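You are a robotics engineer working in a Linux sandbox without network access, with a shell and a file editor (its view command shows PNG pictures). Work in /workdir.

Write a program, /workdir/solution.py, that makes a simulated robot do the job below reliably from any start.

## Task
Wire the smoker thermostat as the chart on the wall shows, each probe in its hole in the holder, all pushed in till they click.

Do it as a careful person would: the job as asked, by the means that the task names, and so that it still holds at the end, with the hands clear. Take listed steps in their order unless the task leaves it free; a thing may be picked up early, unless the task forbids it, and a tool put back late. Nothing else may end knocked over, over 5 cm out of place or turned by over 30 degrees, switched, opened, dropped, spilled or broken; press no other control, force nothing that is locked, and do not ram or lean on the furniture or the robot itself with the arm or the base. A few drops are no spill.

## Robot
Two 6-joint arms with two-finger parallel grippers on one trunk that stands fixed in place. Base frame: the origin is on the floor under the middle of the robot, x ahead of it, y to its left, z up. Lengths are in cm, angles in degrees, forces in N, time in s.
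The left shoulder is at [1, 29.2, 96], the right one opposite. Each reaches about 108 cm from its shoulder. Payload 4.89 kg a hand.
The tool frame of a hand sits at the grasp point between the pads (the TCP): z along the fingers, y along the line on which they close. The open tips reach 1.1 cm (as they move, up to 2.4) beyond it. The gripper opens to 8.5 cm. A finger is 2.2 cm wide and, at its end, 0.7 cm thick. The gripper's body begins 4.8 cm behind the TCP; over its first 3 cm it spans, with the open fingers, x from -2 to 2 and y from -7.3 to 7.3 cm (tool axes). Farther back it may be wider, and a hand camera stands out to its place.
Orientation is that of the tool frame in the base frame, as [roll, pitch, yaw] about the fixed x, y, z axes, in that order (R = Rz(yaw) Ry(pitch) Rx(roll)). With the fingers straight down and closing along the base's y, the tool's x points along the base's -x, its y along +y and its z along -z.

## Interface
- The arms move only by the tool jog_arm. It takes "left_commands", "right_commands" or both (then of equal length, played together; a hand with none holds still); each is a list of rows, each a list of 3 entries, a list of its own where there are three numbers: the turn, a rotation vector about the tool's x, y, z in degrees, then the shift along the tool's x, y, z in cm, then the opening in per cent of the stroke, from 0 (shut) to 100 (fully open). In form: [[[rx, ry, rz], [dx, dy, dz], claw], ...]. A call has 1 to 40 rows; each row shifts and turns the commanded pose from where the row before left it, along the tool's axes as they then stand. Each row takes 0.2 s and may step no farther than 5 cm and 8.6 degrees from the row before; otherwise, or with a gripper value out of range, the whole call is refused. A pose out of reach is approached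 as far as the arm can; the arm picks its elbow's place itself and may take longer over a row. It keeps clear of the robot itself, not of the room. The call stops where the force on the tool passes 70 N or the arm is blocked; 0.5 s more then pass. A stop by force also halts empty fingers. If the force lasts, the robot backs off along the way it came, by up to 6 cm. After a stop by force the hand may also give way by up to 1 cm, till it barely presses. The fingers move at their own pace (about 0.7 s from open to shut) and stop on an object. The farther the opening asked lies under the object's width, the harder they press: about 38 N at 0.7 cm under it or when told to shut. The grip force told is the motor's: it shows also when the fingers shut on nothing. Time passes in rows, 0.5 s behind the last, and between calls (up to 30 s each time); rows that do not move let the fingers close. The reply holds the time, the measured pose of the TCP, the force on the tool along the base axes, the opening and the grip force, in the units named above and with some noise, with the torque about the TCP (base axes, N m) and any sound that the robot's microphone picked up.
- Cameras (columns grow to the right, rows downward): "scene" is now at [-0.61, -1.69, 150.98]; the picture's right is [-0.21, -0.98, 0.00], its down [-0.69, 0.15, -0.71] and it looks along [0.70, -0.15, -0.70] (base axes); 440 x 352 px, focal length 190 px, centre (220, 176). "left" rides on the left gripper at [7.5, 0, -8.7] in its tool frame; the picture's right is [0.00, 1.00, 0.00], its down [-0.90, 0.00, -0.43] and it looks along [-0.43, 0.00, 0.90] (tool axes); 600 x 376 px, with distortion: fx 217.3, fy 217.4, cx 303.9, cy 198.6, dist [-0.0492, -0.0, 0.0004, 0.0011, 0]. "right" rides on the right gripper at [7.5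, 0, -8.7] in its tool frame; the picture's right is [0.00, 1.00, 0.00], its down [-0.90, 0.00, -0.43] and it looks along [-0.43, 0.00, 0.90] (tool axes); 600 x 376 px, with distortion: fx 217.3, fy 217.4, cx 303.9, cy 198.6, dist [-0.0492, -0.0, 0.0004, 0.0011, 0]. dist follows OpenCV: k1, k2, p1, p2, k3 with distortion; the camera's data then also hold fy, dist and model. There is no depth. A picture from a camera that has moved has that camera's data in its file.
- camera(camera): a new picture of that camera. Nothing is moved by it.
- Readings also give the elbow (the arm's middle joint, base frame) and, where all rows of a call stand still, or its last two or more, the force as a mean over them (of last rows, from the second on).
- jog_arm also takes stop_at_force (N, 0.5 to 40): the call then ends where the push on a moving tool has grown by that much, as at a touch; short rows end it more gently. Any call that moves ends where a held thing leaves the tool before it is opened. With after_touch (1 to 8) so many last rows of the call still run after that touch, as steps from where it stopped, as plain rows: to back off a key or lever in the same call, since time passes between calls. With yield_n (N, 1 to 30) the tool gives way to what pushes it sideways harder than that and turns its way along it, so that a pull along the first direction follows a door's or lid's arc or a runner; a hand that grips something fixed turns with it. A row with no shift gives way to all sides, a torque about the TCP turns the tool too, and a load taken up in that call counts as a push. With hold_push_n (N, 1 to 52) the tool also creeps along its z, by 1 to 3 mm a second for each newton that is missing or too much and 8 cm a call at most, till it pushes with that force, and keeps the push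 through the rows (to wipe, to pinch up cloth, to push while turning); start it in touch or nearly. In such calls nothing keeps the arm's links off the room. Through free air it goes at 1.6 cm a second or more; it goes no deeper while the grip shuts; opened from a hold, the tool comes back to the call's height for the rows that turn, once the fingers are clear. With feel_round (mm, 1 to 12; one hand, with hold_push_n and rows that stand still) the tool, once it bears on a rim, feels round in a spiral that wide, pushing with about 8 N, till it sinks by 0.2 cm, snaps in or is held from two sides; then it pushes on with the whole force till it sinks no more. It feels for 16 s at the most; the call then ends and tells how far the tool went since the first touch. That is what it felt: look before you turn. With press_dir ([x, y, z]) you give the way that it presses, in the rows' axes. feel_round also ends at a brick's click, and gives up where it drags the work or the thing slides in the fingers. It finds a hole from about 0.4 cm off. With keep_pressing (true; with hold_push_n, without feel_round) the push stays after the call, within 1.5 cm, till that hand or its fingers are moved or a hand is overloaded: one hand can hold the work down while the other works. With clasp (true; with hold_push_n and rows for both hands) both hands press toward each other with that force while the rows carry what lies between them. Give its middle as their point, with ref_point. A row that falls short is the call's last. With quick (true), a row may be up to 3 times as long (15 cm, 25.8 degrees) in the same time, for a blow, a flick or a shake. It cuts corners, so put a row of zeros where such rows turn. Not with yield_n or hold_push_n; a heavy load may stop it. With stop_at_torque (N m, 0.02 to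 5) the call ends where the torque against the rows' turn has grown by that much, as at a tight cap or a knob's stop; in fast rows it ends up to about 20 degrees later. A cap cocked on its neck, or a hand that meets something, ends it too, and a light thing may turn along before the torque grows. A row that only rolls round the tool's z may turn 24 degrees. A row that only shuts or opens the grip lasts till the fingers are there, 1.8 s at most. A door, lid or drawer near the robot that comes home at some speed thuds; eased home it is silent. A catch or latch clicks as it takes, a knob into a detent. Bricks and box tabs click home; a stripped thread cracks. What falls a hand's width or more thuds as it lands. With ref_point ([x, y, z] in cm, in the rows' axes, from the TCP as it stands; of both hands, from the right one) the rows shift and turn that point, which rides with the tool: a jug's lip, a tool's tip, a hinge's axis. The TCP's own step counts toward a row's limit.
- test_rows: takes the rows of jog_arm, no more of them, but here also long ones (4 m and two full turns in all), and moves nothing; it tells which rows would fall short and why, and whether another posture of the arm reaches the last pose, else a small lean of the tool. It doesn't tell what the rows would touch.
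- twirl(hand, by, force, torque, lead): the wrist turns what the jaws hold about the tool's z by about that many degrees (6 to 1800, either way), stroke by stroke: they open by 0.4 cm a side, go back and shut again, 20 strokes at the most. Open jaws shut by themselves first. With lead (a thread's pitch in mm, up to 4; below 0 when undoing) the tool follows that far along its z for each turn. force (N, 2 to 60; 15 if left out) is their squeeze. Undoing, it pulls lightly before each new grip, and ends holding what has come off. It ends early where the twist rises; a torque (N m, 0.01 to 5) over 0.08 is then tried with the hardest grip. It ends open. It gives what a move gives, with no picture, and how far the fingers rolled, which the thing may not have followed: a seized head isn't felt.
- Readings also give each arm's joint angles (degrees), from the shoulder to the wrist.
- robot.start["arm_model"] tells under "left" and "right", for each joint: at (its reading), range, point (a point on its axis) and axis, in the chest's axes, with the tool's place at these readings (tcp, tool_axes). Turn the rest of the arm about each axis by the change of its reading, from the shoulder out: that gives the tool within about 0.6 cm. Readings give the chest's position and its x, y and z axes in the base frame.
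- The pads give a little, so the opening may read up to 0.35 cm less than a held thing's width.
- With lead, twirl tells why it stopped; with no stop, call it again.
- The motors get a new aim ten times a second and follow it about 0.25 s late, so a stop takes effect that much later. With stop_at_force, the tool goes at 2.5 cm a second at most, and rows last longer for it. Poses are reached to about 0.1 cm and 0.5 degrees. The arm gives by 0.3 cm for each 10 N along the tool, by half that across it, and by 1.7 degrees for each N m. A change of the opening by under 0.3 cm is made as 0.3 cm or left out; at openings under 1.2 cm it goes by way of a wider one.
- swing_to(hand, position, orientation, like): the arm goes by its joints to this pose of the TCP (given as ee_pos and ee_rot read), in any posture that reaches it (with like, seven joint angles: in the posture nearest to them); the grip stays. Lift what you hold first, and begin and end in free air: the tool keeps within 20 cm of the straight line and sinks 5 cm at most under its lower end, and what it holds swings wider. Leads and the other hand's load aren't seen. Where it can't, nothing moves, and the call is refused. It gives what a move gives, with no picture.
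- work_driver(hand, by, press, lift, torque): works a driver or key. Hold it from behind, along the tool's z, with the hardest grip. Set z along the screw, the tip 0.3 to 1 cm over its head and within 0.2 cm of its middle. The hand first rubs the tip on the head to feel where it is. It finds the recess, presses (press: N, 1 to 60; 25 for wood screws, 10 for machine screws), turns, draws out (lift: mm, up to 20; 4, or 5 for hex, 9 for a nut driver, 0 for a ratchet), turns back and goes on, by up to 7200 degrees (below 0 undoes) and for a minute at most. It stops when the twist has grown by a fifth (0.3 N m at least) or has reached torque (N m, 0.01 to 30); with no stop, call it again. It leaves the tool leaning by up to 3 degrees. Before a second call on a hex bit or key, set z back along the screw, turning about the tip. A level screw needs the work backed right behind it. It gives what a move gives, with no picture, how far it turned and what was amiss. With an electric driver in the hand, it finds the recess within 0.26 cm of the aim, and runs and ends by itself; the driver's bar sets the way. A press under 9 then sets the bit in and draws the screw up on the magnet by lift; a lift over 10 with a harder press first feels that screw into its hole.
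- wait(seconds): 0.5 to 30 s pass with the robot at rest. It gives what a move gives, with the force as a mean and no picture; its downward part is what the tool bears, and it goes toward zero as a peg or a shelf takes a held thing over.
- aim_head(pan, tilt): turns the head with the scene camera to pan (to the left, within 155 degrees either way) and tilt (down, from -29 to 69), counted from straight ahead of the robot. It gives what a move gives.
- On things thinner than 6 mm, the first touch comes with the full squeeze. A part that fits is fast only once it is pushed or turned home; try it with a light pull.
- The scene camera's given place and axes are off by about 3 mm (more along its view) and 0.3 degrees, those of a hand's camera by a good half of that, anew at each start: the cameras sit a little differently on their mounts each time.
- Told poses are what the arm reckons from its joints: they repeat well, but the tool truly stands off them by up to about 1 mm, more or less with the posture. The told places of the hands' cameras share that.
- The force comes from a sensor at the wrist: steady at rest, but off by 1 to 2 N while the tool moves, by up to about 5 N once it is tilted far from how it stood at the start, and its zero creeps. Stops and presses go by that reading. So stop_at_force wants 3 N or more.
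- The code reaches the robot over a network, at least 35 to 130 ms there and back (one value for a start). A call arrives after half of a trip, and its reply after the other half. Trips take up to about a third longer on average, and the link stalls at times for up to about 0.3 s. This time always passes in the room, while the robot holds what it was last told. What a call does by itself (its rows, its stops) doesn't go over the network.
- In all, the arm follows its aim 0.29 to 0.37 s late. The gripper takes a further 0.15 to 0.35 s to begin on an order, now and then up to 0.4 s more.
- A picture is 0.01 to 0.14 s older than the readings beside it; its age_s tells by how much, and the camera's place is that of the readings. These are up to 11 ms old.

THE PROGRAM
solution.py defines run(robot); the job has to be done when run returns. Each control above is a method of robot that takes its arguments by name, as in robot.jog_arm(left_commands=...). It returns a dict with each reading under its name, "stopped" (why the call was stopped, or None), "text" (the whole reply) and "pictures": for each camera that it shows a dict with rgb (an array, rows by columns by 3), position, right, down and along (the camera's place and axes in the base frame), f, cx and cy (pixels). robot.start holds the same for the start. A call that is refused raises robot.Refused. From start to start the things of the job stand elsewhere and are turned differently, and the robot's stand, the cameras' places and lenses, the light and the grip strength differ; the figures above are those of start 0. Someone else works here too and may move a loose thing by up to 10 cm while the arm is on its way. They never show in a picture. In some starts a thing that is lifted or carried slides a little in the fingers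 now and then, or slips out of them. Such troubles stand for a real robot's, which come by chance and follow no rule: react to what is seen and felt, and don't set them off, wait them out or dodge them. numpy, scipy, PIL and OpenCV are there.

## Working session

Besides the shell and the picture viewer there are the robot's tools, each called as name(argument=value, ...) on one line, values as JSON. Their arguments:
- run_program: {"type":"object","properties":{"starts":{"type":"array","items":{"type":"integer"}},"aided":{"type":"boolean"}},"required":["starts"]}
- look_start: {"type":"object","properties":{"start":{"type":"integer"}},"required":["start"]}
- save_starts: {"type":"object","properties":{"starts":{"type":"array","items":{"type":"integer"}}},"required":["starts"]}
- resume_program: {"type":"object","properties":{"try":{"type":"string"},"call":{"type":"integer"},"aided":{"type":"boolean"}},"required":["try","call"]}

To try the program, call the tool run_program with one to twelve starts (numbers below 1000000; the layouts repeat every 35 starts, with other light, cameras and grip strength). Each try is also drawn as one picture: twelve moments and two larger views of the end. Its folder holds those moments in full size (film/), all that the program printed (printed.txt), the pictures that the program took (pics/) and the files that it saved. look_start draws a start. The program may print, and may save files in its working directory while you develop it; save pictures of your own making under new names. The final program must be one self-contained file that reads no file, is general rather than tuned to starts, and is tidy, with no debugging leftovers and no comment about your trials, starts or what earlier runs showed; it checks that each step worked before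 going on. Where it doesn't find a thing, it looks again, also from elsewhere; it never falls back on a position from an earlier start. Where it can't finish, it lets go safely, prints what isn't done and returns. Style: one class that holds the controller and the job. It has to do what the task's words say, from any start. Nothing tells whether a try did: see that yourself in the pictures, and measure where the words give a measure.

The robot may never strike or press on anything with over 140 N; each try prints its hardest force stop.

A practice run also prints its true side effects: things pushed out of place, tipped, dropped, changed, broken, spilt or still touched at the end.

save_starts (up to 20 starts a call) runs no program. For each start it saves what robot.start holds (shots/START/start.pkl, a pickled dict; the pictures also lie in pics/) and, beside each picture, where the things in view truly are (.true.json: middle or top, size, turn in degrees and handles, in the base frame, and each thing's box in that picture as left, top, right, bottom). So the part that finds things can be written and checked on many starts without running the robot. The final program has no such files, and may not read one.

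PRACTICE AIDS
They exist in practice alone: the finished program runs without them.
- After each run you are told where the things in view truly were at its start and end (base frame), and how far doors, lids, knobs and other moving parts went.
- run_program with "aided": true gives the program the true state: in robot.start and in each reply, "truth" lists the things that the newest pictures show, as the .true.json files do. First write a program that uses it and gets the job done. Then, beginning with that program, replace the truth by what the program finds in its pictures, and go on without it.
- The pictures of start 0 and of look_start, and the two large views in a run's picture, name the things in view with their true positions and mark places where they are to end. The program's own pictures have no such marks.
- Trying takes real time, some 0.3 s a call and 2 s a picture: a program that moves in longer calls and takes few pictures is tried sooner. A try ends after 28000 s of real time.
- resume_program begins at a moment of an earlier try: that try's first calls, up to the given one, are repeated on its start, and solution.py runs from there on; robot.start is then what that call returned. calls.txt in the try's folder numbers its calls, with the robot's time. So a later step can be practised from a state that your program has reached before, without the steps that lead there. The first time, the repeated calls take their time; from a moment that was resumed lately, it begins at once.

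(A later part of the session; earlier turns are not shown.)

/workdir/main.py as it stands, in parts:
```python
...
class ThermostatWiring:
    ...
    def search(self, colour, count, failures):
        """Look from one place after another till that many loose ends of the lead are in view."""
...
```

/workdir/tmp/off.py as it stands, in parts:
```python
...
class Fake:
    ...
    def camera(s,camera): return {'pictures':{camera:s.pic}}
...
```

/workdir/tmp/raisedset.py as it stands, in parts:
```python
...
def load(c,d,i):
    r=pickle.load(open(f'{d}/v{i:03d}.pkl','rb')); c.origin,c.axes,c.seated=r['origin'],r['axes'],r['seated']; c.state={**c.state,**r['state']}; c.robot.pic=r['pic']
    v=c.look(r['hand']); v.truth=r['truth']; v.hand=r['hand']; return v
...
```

View /workdir/tmp/rows_042.png

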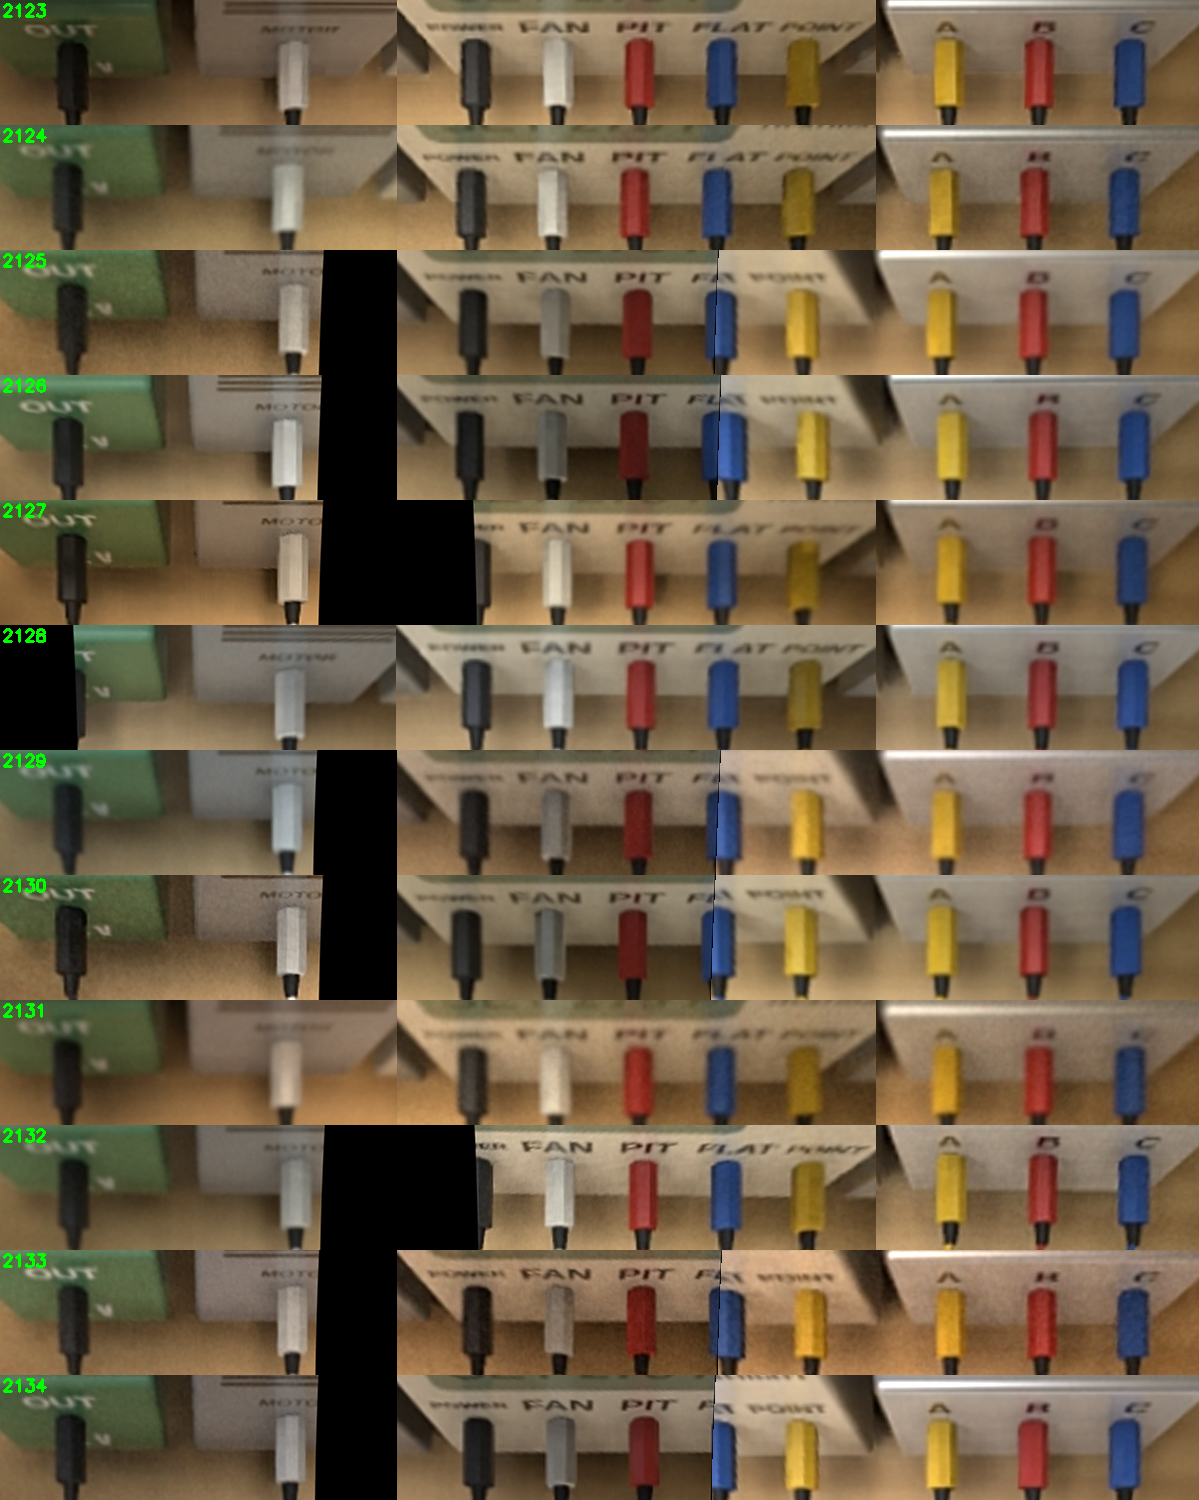

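View /workdir/tmp/picks_042.png

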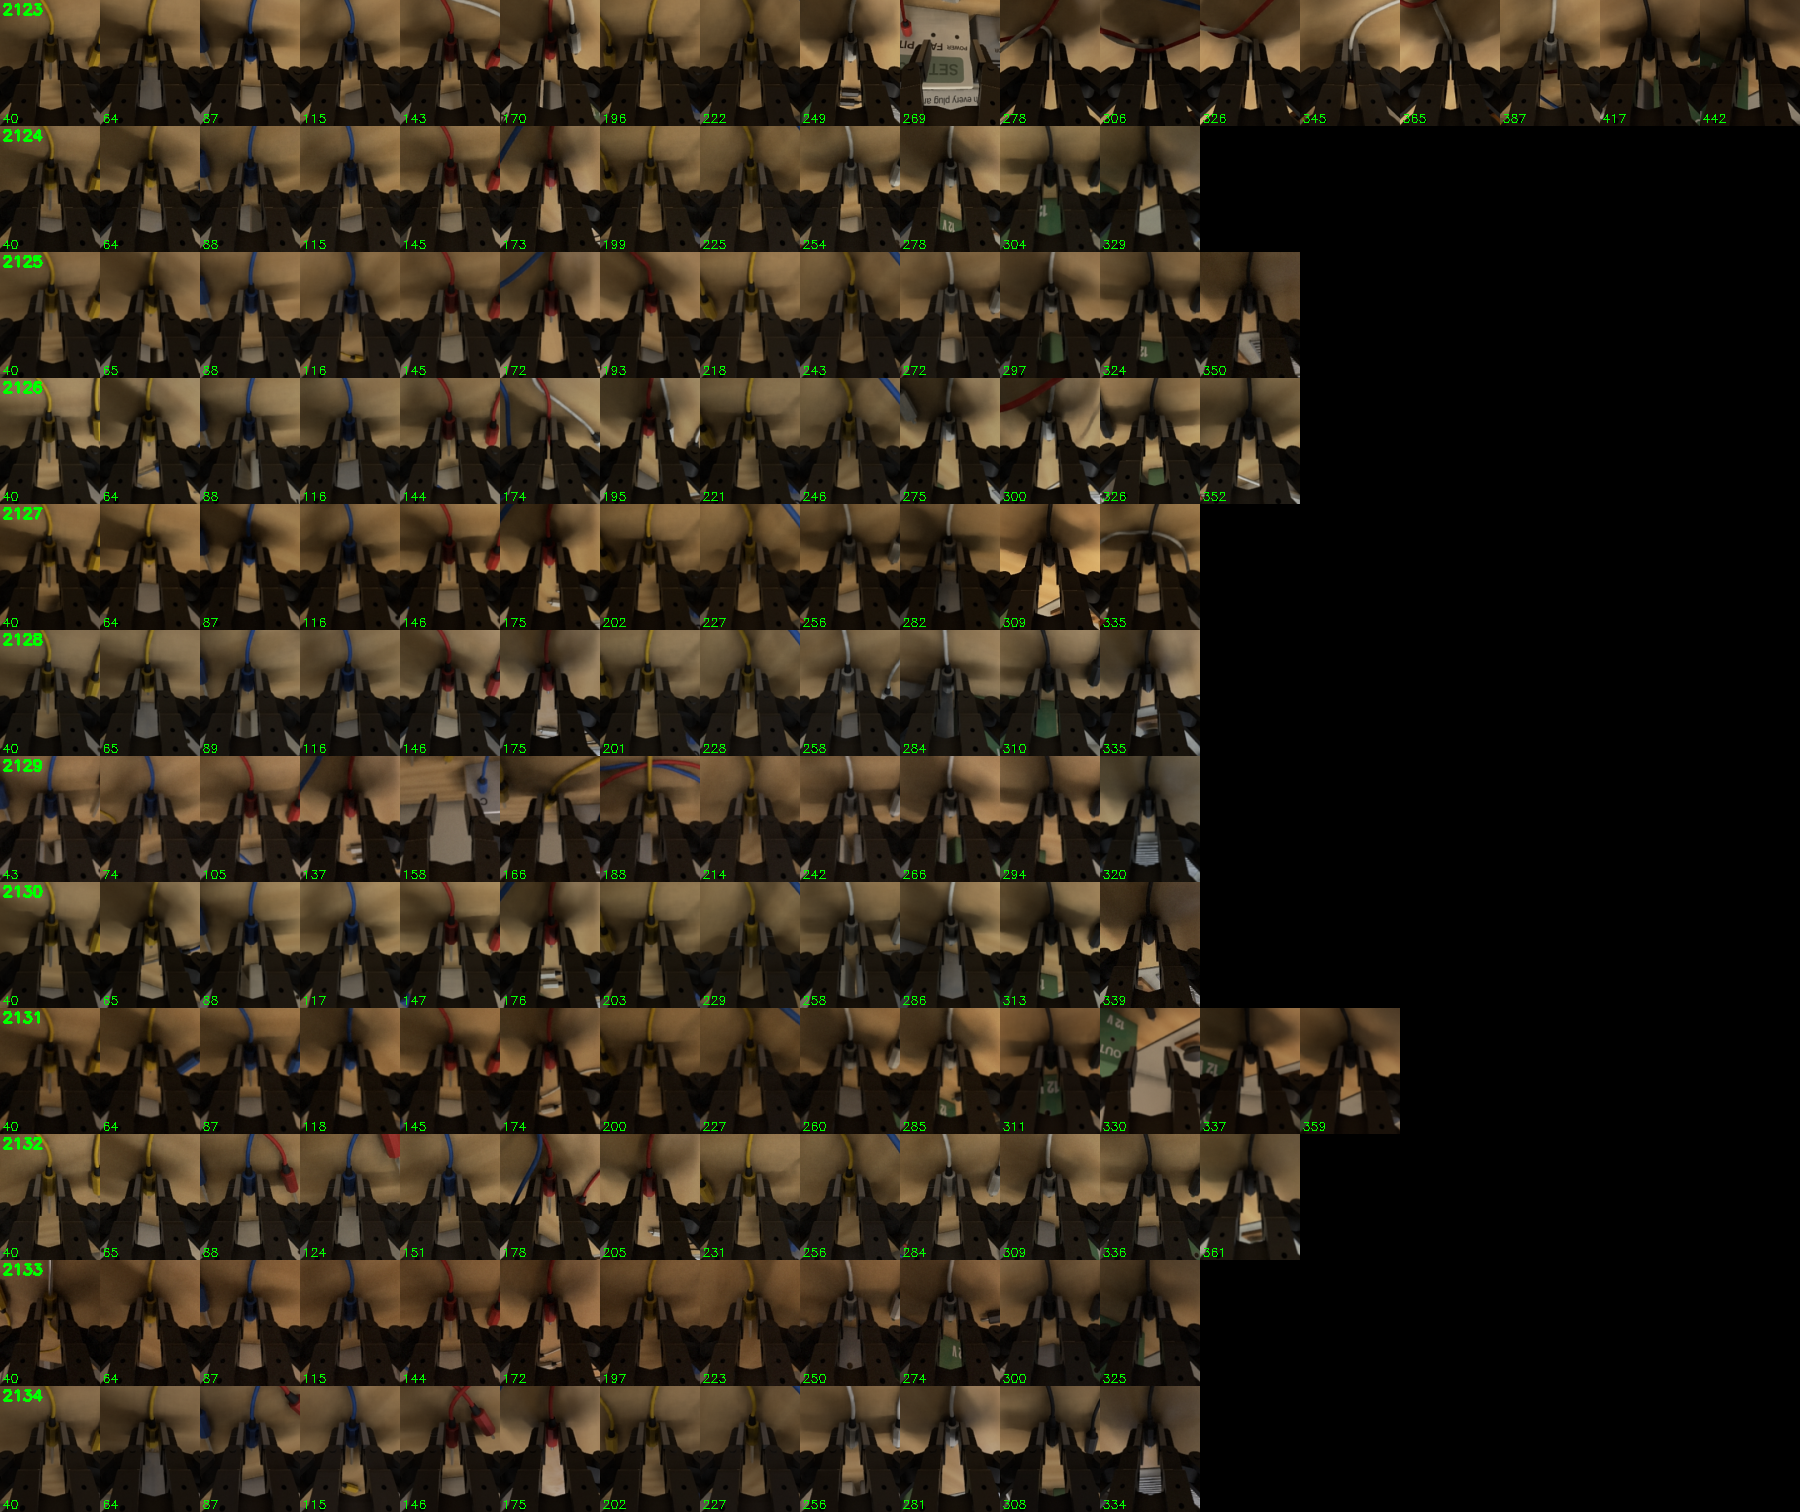

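```bash
cd /workdir; python3 - <<'EOF'
import glob, re, cv2, json, numpy as np
def key(p): return int(re.search(r'(\d+)_\w+\.png', p).group(1))
rows = []
for d, lo, hi in (('042_start2132', 108, 151), ('042_start2125', 157, 193)):
    pics = [p for p in sorted(glob.glob(f'runs/{d}/pics/*.png'), key=key) if lo <= key(p) <= hi]
    print(d, [(key(p), np.round(json.load(open(p[:-4]+'.json'))['position'], 1).tolist()) for p in pics])
    t = []
    for p in pics[-8:]:
        im = cv2.resize(cv2.imread(p)[20:330, 110:490], None, fx=1.0, fy=1.0)
        cv2.putText(im, f'{d[-4:]} {key(p)}', (4, 18), cv2.FONT_HERSHEY_SIMPLEX, 0.6, (0, 255, 0), 2); t.append(im)
    t += [np.zeros_like(t[0])] * (8 - len(t))
    rows += [np.hstack(t[:4]), np.hstack(t[4:])]
    calls = open(f'runs/{d}/calls.txt').read().splitlines()
    print(' | '.join(c.replace(' s jog_arm', '').replace(' s camera', ' CAM') for c in calls if lo - 22 <= int(c.split()[0]) <= hi - 15))
cv2.imwrite('tmp/twice.png', np.vstack(rows))
EOF
```

```text
042_start2132 [(113, [68.0, -27.2, 103.2]), (115, [82.4, -19.4, 101.9]), (119, [72.4, -17.2, 90.1]), (124, [72.5, -17.3, 83.2]), (138, [68.0, -27.2, 103.1]), (141, [75.6, -24.4, 101.9]), (145, [67.3, -18.7, 90.1]), (151, [67.3, -18.7, 83.1])]
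86 188.1 | 87 188.2 CAM | 88 193.0 | 89 193.1 CAM | 90 197.4 | 91 200.5 | 92 200.6 CAM | 93 202.3 | 94 204.6 | 95 206.8 | 96 208.1 | 97 208.2 CAM | 98 212.6 | 99 213.9 | 100 215.9 | 101 218.9 | 102 220.1 | 103 221.3 | 104 225.4 | 105 228.3 | 106 230.1 | 107 234.3 | 108 236.1 | 109 236.2 CAM | 110 239.0 | 111 239.1 CAM | 112 241.1 | 113 243.1 | 114 246.1 | 115 246.2 CAM | 116 248.1 | 117 250.4 | 118 252.6 | 119 253.9 | 120 254.0 CAM | 121 258.4 | 122 265.1 | 123 267.9 | 124 272.7 | 125 273.9 | 126 275.1 | 127 283.5 | 128 285.6 | 129 289.9 | 130 291.6 | 131 295.9 | 132 297.8 | 133 297.9 CAM | 134 301.2 | 135 301.3 CAM | 136 303.0
042_start2125 [(160, [67.9, -23.0, 103.2]), (163, [79.7, -13.6, 101.9]), (167, [78.6, -20.9, 92.2]), (172, [78.6, -20.9, 85.2]), (182, [67.9, -23.2, 103.2]), (184, [76.1, -11.4, 102.0]), (187, [68.8, -18.2, 90.1]), (193, [68.8, -18.2, 83.2])]
135 299.7 | 136 302.0 | 137 304.1 | 138 305.6 | 139 305.7 CAM | 140 310.1 | 141 314.8 | 142 318.3 | 143 320.2 | 144 321.6 | 145 327.5 | 146 329.2 | 147 329.3 CAM | 148 332.3 | 149 332.4 CAM | 150 335.1 | 151 338.1 | 152 338.2 CAM | 153 340.0 | 154 342.3 | 155 344.4 | 156 346.0 | 157 346.0 CAM | 158 350.4 | 159 353.7 | 160 355.7 | 161 358.5 | 162 359.6 | 163 360.8 | 164 364.5 | 165 367.6 | 166 368.9 | 167 373.2 | 168 374.9 | 169 375.0 CAM | 170 379.9 | 171 379.9 CAM | 172 381.9 | 173 385.6 | 174 388.6 | 175 388.7 CAM | 176 390.5 | 177 392.8 | 178 394.9
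```

View /workdir/tmp/twice.png

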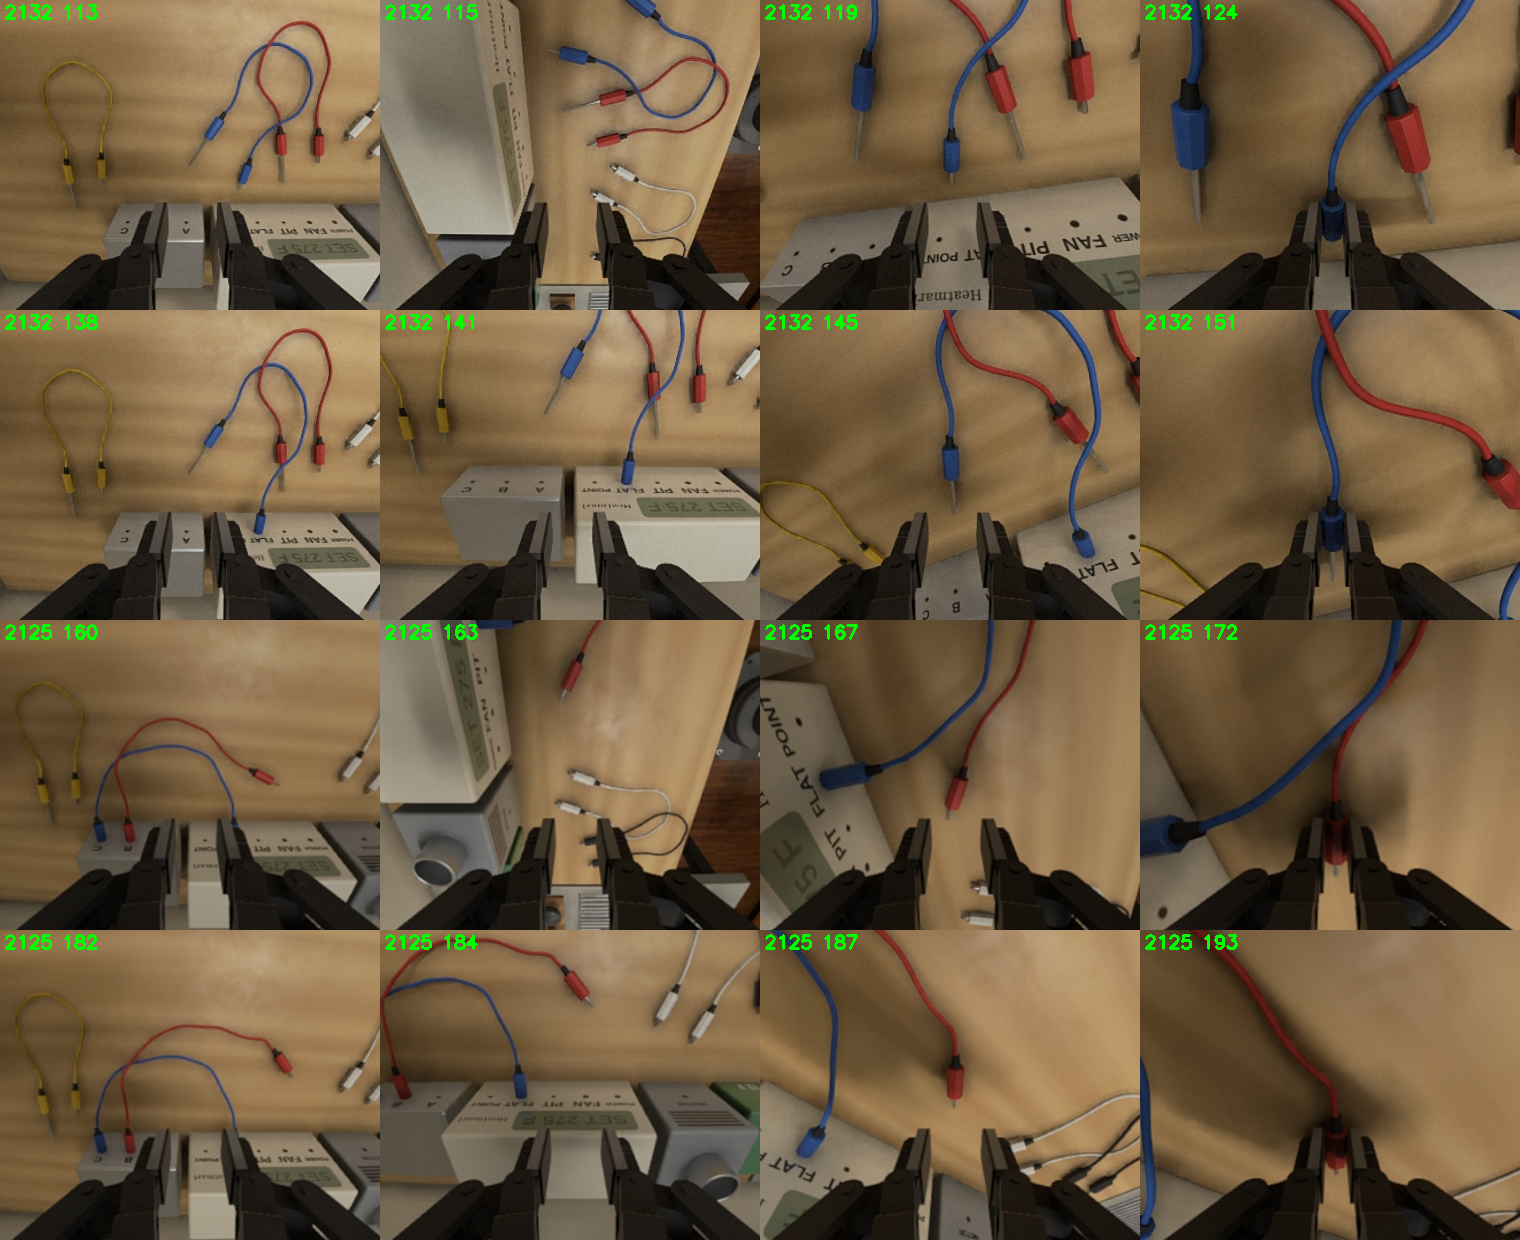

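```bash
cd /workdir; sed -n '68,97p' runs/042_start2132/calls.txt | sed 's/ s jog_arm//; s/ s camera/ CAM/' | tr '\n' '|'; echo; python3 - <<'EOF'
import glob, re, cv2, json, numpy as np
def key(p): return int(re.search(r'(\d+)_\w+\.png', p).group(1))
d = '042_start2132'
pics = [p for p in sorted(glob.glob(f'runs/{d}/pics/*.png'), key=key) if 74 <= key(p) <= 113]
print([(key(p), np.round(json.load(open(p[:-4]+'.json'))['position'], 1).tolist()) for p in pics])
t = []
for p in pics[-5:]:
    im = cv2.imread(p)[20:330, 150:450].copy()
    cv2.putText(im, f'{key(p)}', (4, 18), cv2.FONT_HERSHEY_SIMPLEX, 0.6, (0, 255, 0), 2); t.append(im)
cv2.imwrite('tmp/twice.png', np.hstack(t))
EOF
cmp solution.py runs/042_start2134/solution.py && cmp solution.py main.py && echo "solution.py unchanged since the tries"
```

```text
68 137.0 CAM|69 141.3|70 144.1|71 146.1|72 149.2|73 150.4|74 151.6|75 155.6|76 158.0|77 165.9|78 168.1|79 170.1|80 172.5|81 173.8|82 177.3|83 179.2|84 180.8|85 186.6|86 188.1|87 188.2 CAM|88 193.0|89 193.1 CAM|90 197.4|91 200.5|92 200.6 CAM|93 202.3|94 204.6|95 206.8|96 208.1|97 208.2 CAM|
[(76, [68.0, -27.1, 103.3]), (78, [77.5, -19.5, 102.0]), (82, [67.6, -17.8, 90.2]), (88, [67.7, -17.8, 83.2]), (113, [68.0, -27.2, 103.2])]
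solution.py unchanged since the tries
```

View /workdir/tmp/twice.png

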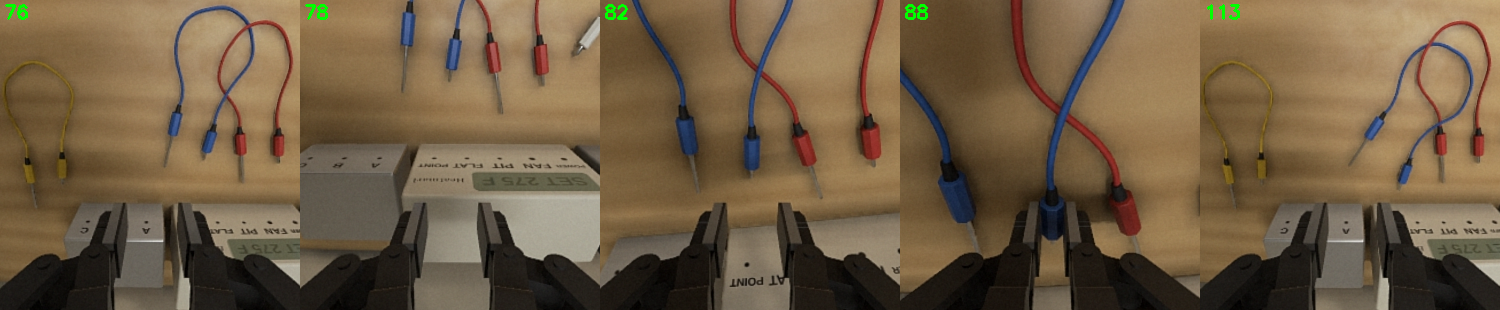

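```bash
cd /workdir; cp solution.py tmp/final.py; cat > solution.py <<'EOF'
def run(robot):
    s = robot.start
    print({k: s.get(k) for k in ("clock", "right_ee_pos", "right_opening", "right_contact_force", "stopped", "heard")})
    robot.camera(camera="right")
EOF
```

```text
(no output)
```

resume_program(try="042_start2132", call=77)

```text
start 2132: the program ran to its end; ended at 166 s after 1 calls; force stops 0; side effects: th blue a is still touched; picture: runs/043_start2132/film.png
truly, at the start (base frame, cm): black lead middle [67.0, 13.0, 74.3]; black plug middle [76.8, 13.2, 74.7], turned -104.0 degrees; black plug middle [75.6, 8.2, 74.7], turned -104.0 degrees; white lead middle [68.1, 2.4, 74.3]; white plug middle [77.6, -0.1, 74.7], turned -120.0 degrees; white plug middle [75.0, -4.6, 74.7], turned -120.0 degrees; red lead middle [68.9, -14.4, 74.4]; red plug middle [78.0, -9.5, 74.7], turned -75.0 degrees; red probe middle [79.6, -14.5, 74.7], turned -75.0 degrees; blue lead middle [67.3, -20.1, 74.3]; blue plug middle [77.6, -19.4, 74.7], turned -100.0 degrees; blue probe middle [77.0, -24.6, 74.7], turned -100.0 degrees; yellow lead middle [65.7, -35.1, 74.3]; yellow plug middle [76.0, -34.9, 74.7], turned -103.0 degrees; yellow probe middle [75.2, -40.0, 74.7], turned -103.0 degrees; drip pan middle [53.2, 35.2, 76.1], turned 0.0 degrees
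truly, at the end (base frame, cm): black lead middle [67.0, 13.0, 74.3]; black plug middle [76.8, 13.2, 74.7], turned -104.0 degrees; black plug middle [75.6, 8.2, 74.7], turned -104.0 degrees; white lead middle [68.1, 2.4, 74.3]; white plug middle [77.6, -0.1, 74.7], turned -120.0 degrees; white plug middle [75.0, -4.6, 74.7], turned -120.0 degrees; red lead middle [68.9, -14.5, 74.4]; red plug middle [77.9, -9.5, 74.7], turned -75.0 degrees; red probe middle [79.6, -14.5, 74.7], turned -75.0 degrees; blue lead middle [73.0, -17.5, 76.0]; blue plug middle [86.2, -17.8, 79.1], turned -89.0 degrees; blue probe middle [77.2, -25.2, 74.7], turned -115.0 degrees; yellow lead middle [72.9, -42.2, 74.3]; yellow plug middle [81.7, -40.5, 74.7], turned -100.0 degrees; yellow probe middle [84.4, -45.8, 74.7], turned -95.0 degrees; drip pan middle [53.2, 35.2, 76.1], turned 0.0 degrees
{'clock': 165.9, 'right_ee_pos': [85.55, -17.84, 81.2], 'right_opening': 1.4, 'right_contact_force': [0.0, -0.4, -0.5], 'stopped': 'stopped in row 2 (right hand): it sank and bears again, or is held from two sides; the commanded pose is now the measured one', 'heard': None}
```

resume_program(try="042_start2132", call=81)

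```text
start 2132: the program ran to its end; ended at 174 s after 1 calls; force stops 0; side effects: th blue a is still touched; picture: runs/044_start2132/film.png
truly, at the start (base frame, cm): black lead middle [67.0, 13.0, 74.3]; black plug middle [76.8, 13.2, 74.7], turned -104.0 degrees; black plug middle [75.6, 8.2, 74.7], turned -104.0 degrees; white lead middle [68.1, 2.4, 74.3]; white plug middle [77.6, -0.1, 74.7], turned -120.0 degrees; white plug middle [75.0, -4.6, 74.7], turned -120.0 degrees; red lead middle [68.9, -14.4, 74.4]; red plug middle [78.0, -9.5, 74.7], turned -75.0 degrees; red probe middle [79.6, -14.5, 74.7], turned -75.0 degrees; blue lead middle [67.3, -20.1, 74.3]; blue plug middle [77.6, -19.4, 74.7], turned -100.0 degrees; blue probe middle [77.0, -24.6, 74.7], turned -100.0 degrees; yellow lead middle [65.7, -35.1, 74.3]; yellow plug middle [76.0, -34.9, 74.7], turned -103.0 degrees; yellow probe middle [75.2, -40.0, 74.7], turned -103.0 degrees; drip pan middle [53.2, 35.2, 76.1], turned 0.0 degrees
truly, at the end (base frame, cm): black lead middle [67.0, 13.0, 74.3]; black plug middle [76.8, 13.2, 74.7], turned -104.0 degrees; black plug middle [75.6, 8.2, 74.7], turned -104.0 degrees; white lead middle [68.1, 2.4, 74.3]; white plug middle [77.6, -0.1, 74.7], turned -120.0 degrees; white plug middle [75.0, -4.6, 74.7], turned -120.0 degrees; red lead middle [68.9, -14.5, 74.4]; red plug middle [77.9, -9.5, 74.7], turned -75.0 degrees; red probe middle [79.6, -14.5, 74.7], turned -75.0 degrees; blue lead middle [71.4, -17.8, 77.6]; blue plug middle [82.4, -19.2, 83.0], turned -90.0 degrees; blue probe middle [77.2, -25.5, 74.7], turned -121.0 degrees; yellow lead middle [72.9, -42.2, 74.3]; yellow plug middle [81.7,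 -40.5, 74.7], turned -100.0 degrees; yellow probe middle [84.4, -45.8, 74.7], turned -95.0 degrees; drip pan middle [53.2, 35.2, 76.1], turned 0.0 degrees
{'clock': 173.8, 'right_ee_pos': [81.71, -19.32, 85.04], 'right_opening': 1.4, 'right_contact_force': [0.4, 0.2, 0.3], 'stopped': None, 'heard': None}
```

```bash
cd /workdir; cp tmp/final.py solution.py; cmp solution.py runs/042_start2134/solution.py && cmp solution.py main.py && echo "solution.py restored"; python3 -c "import ast;ast.parse(open('solution.py').read())"; wc -l solution.py
```

```text
solution.py restored
1127 solution.py
```

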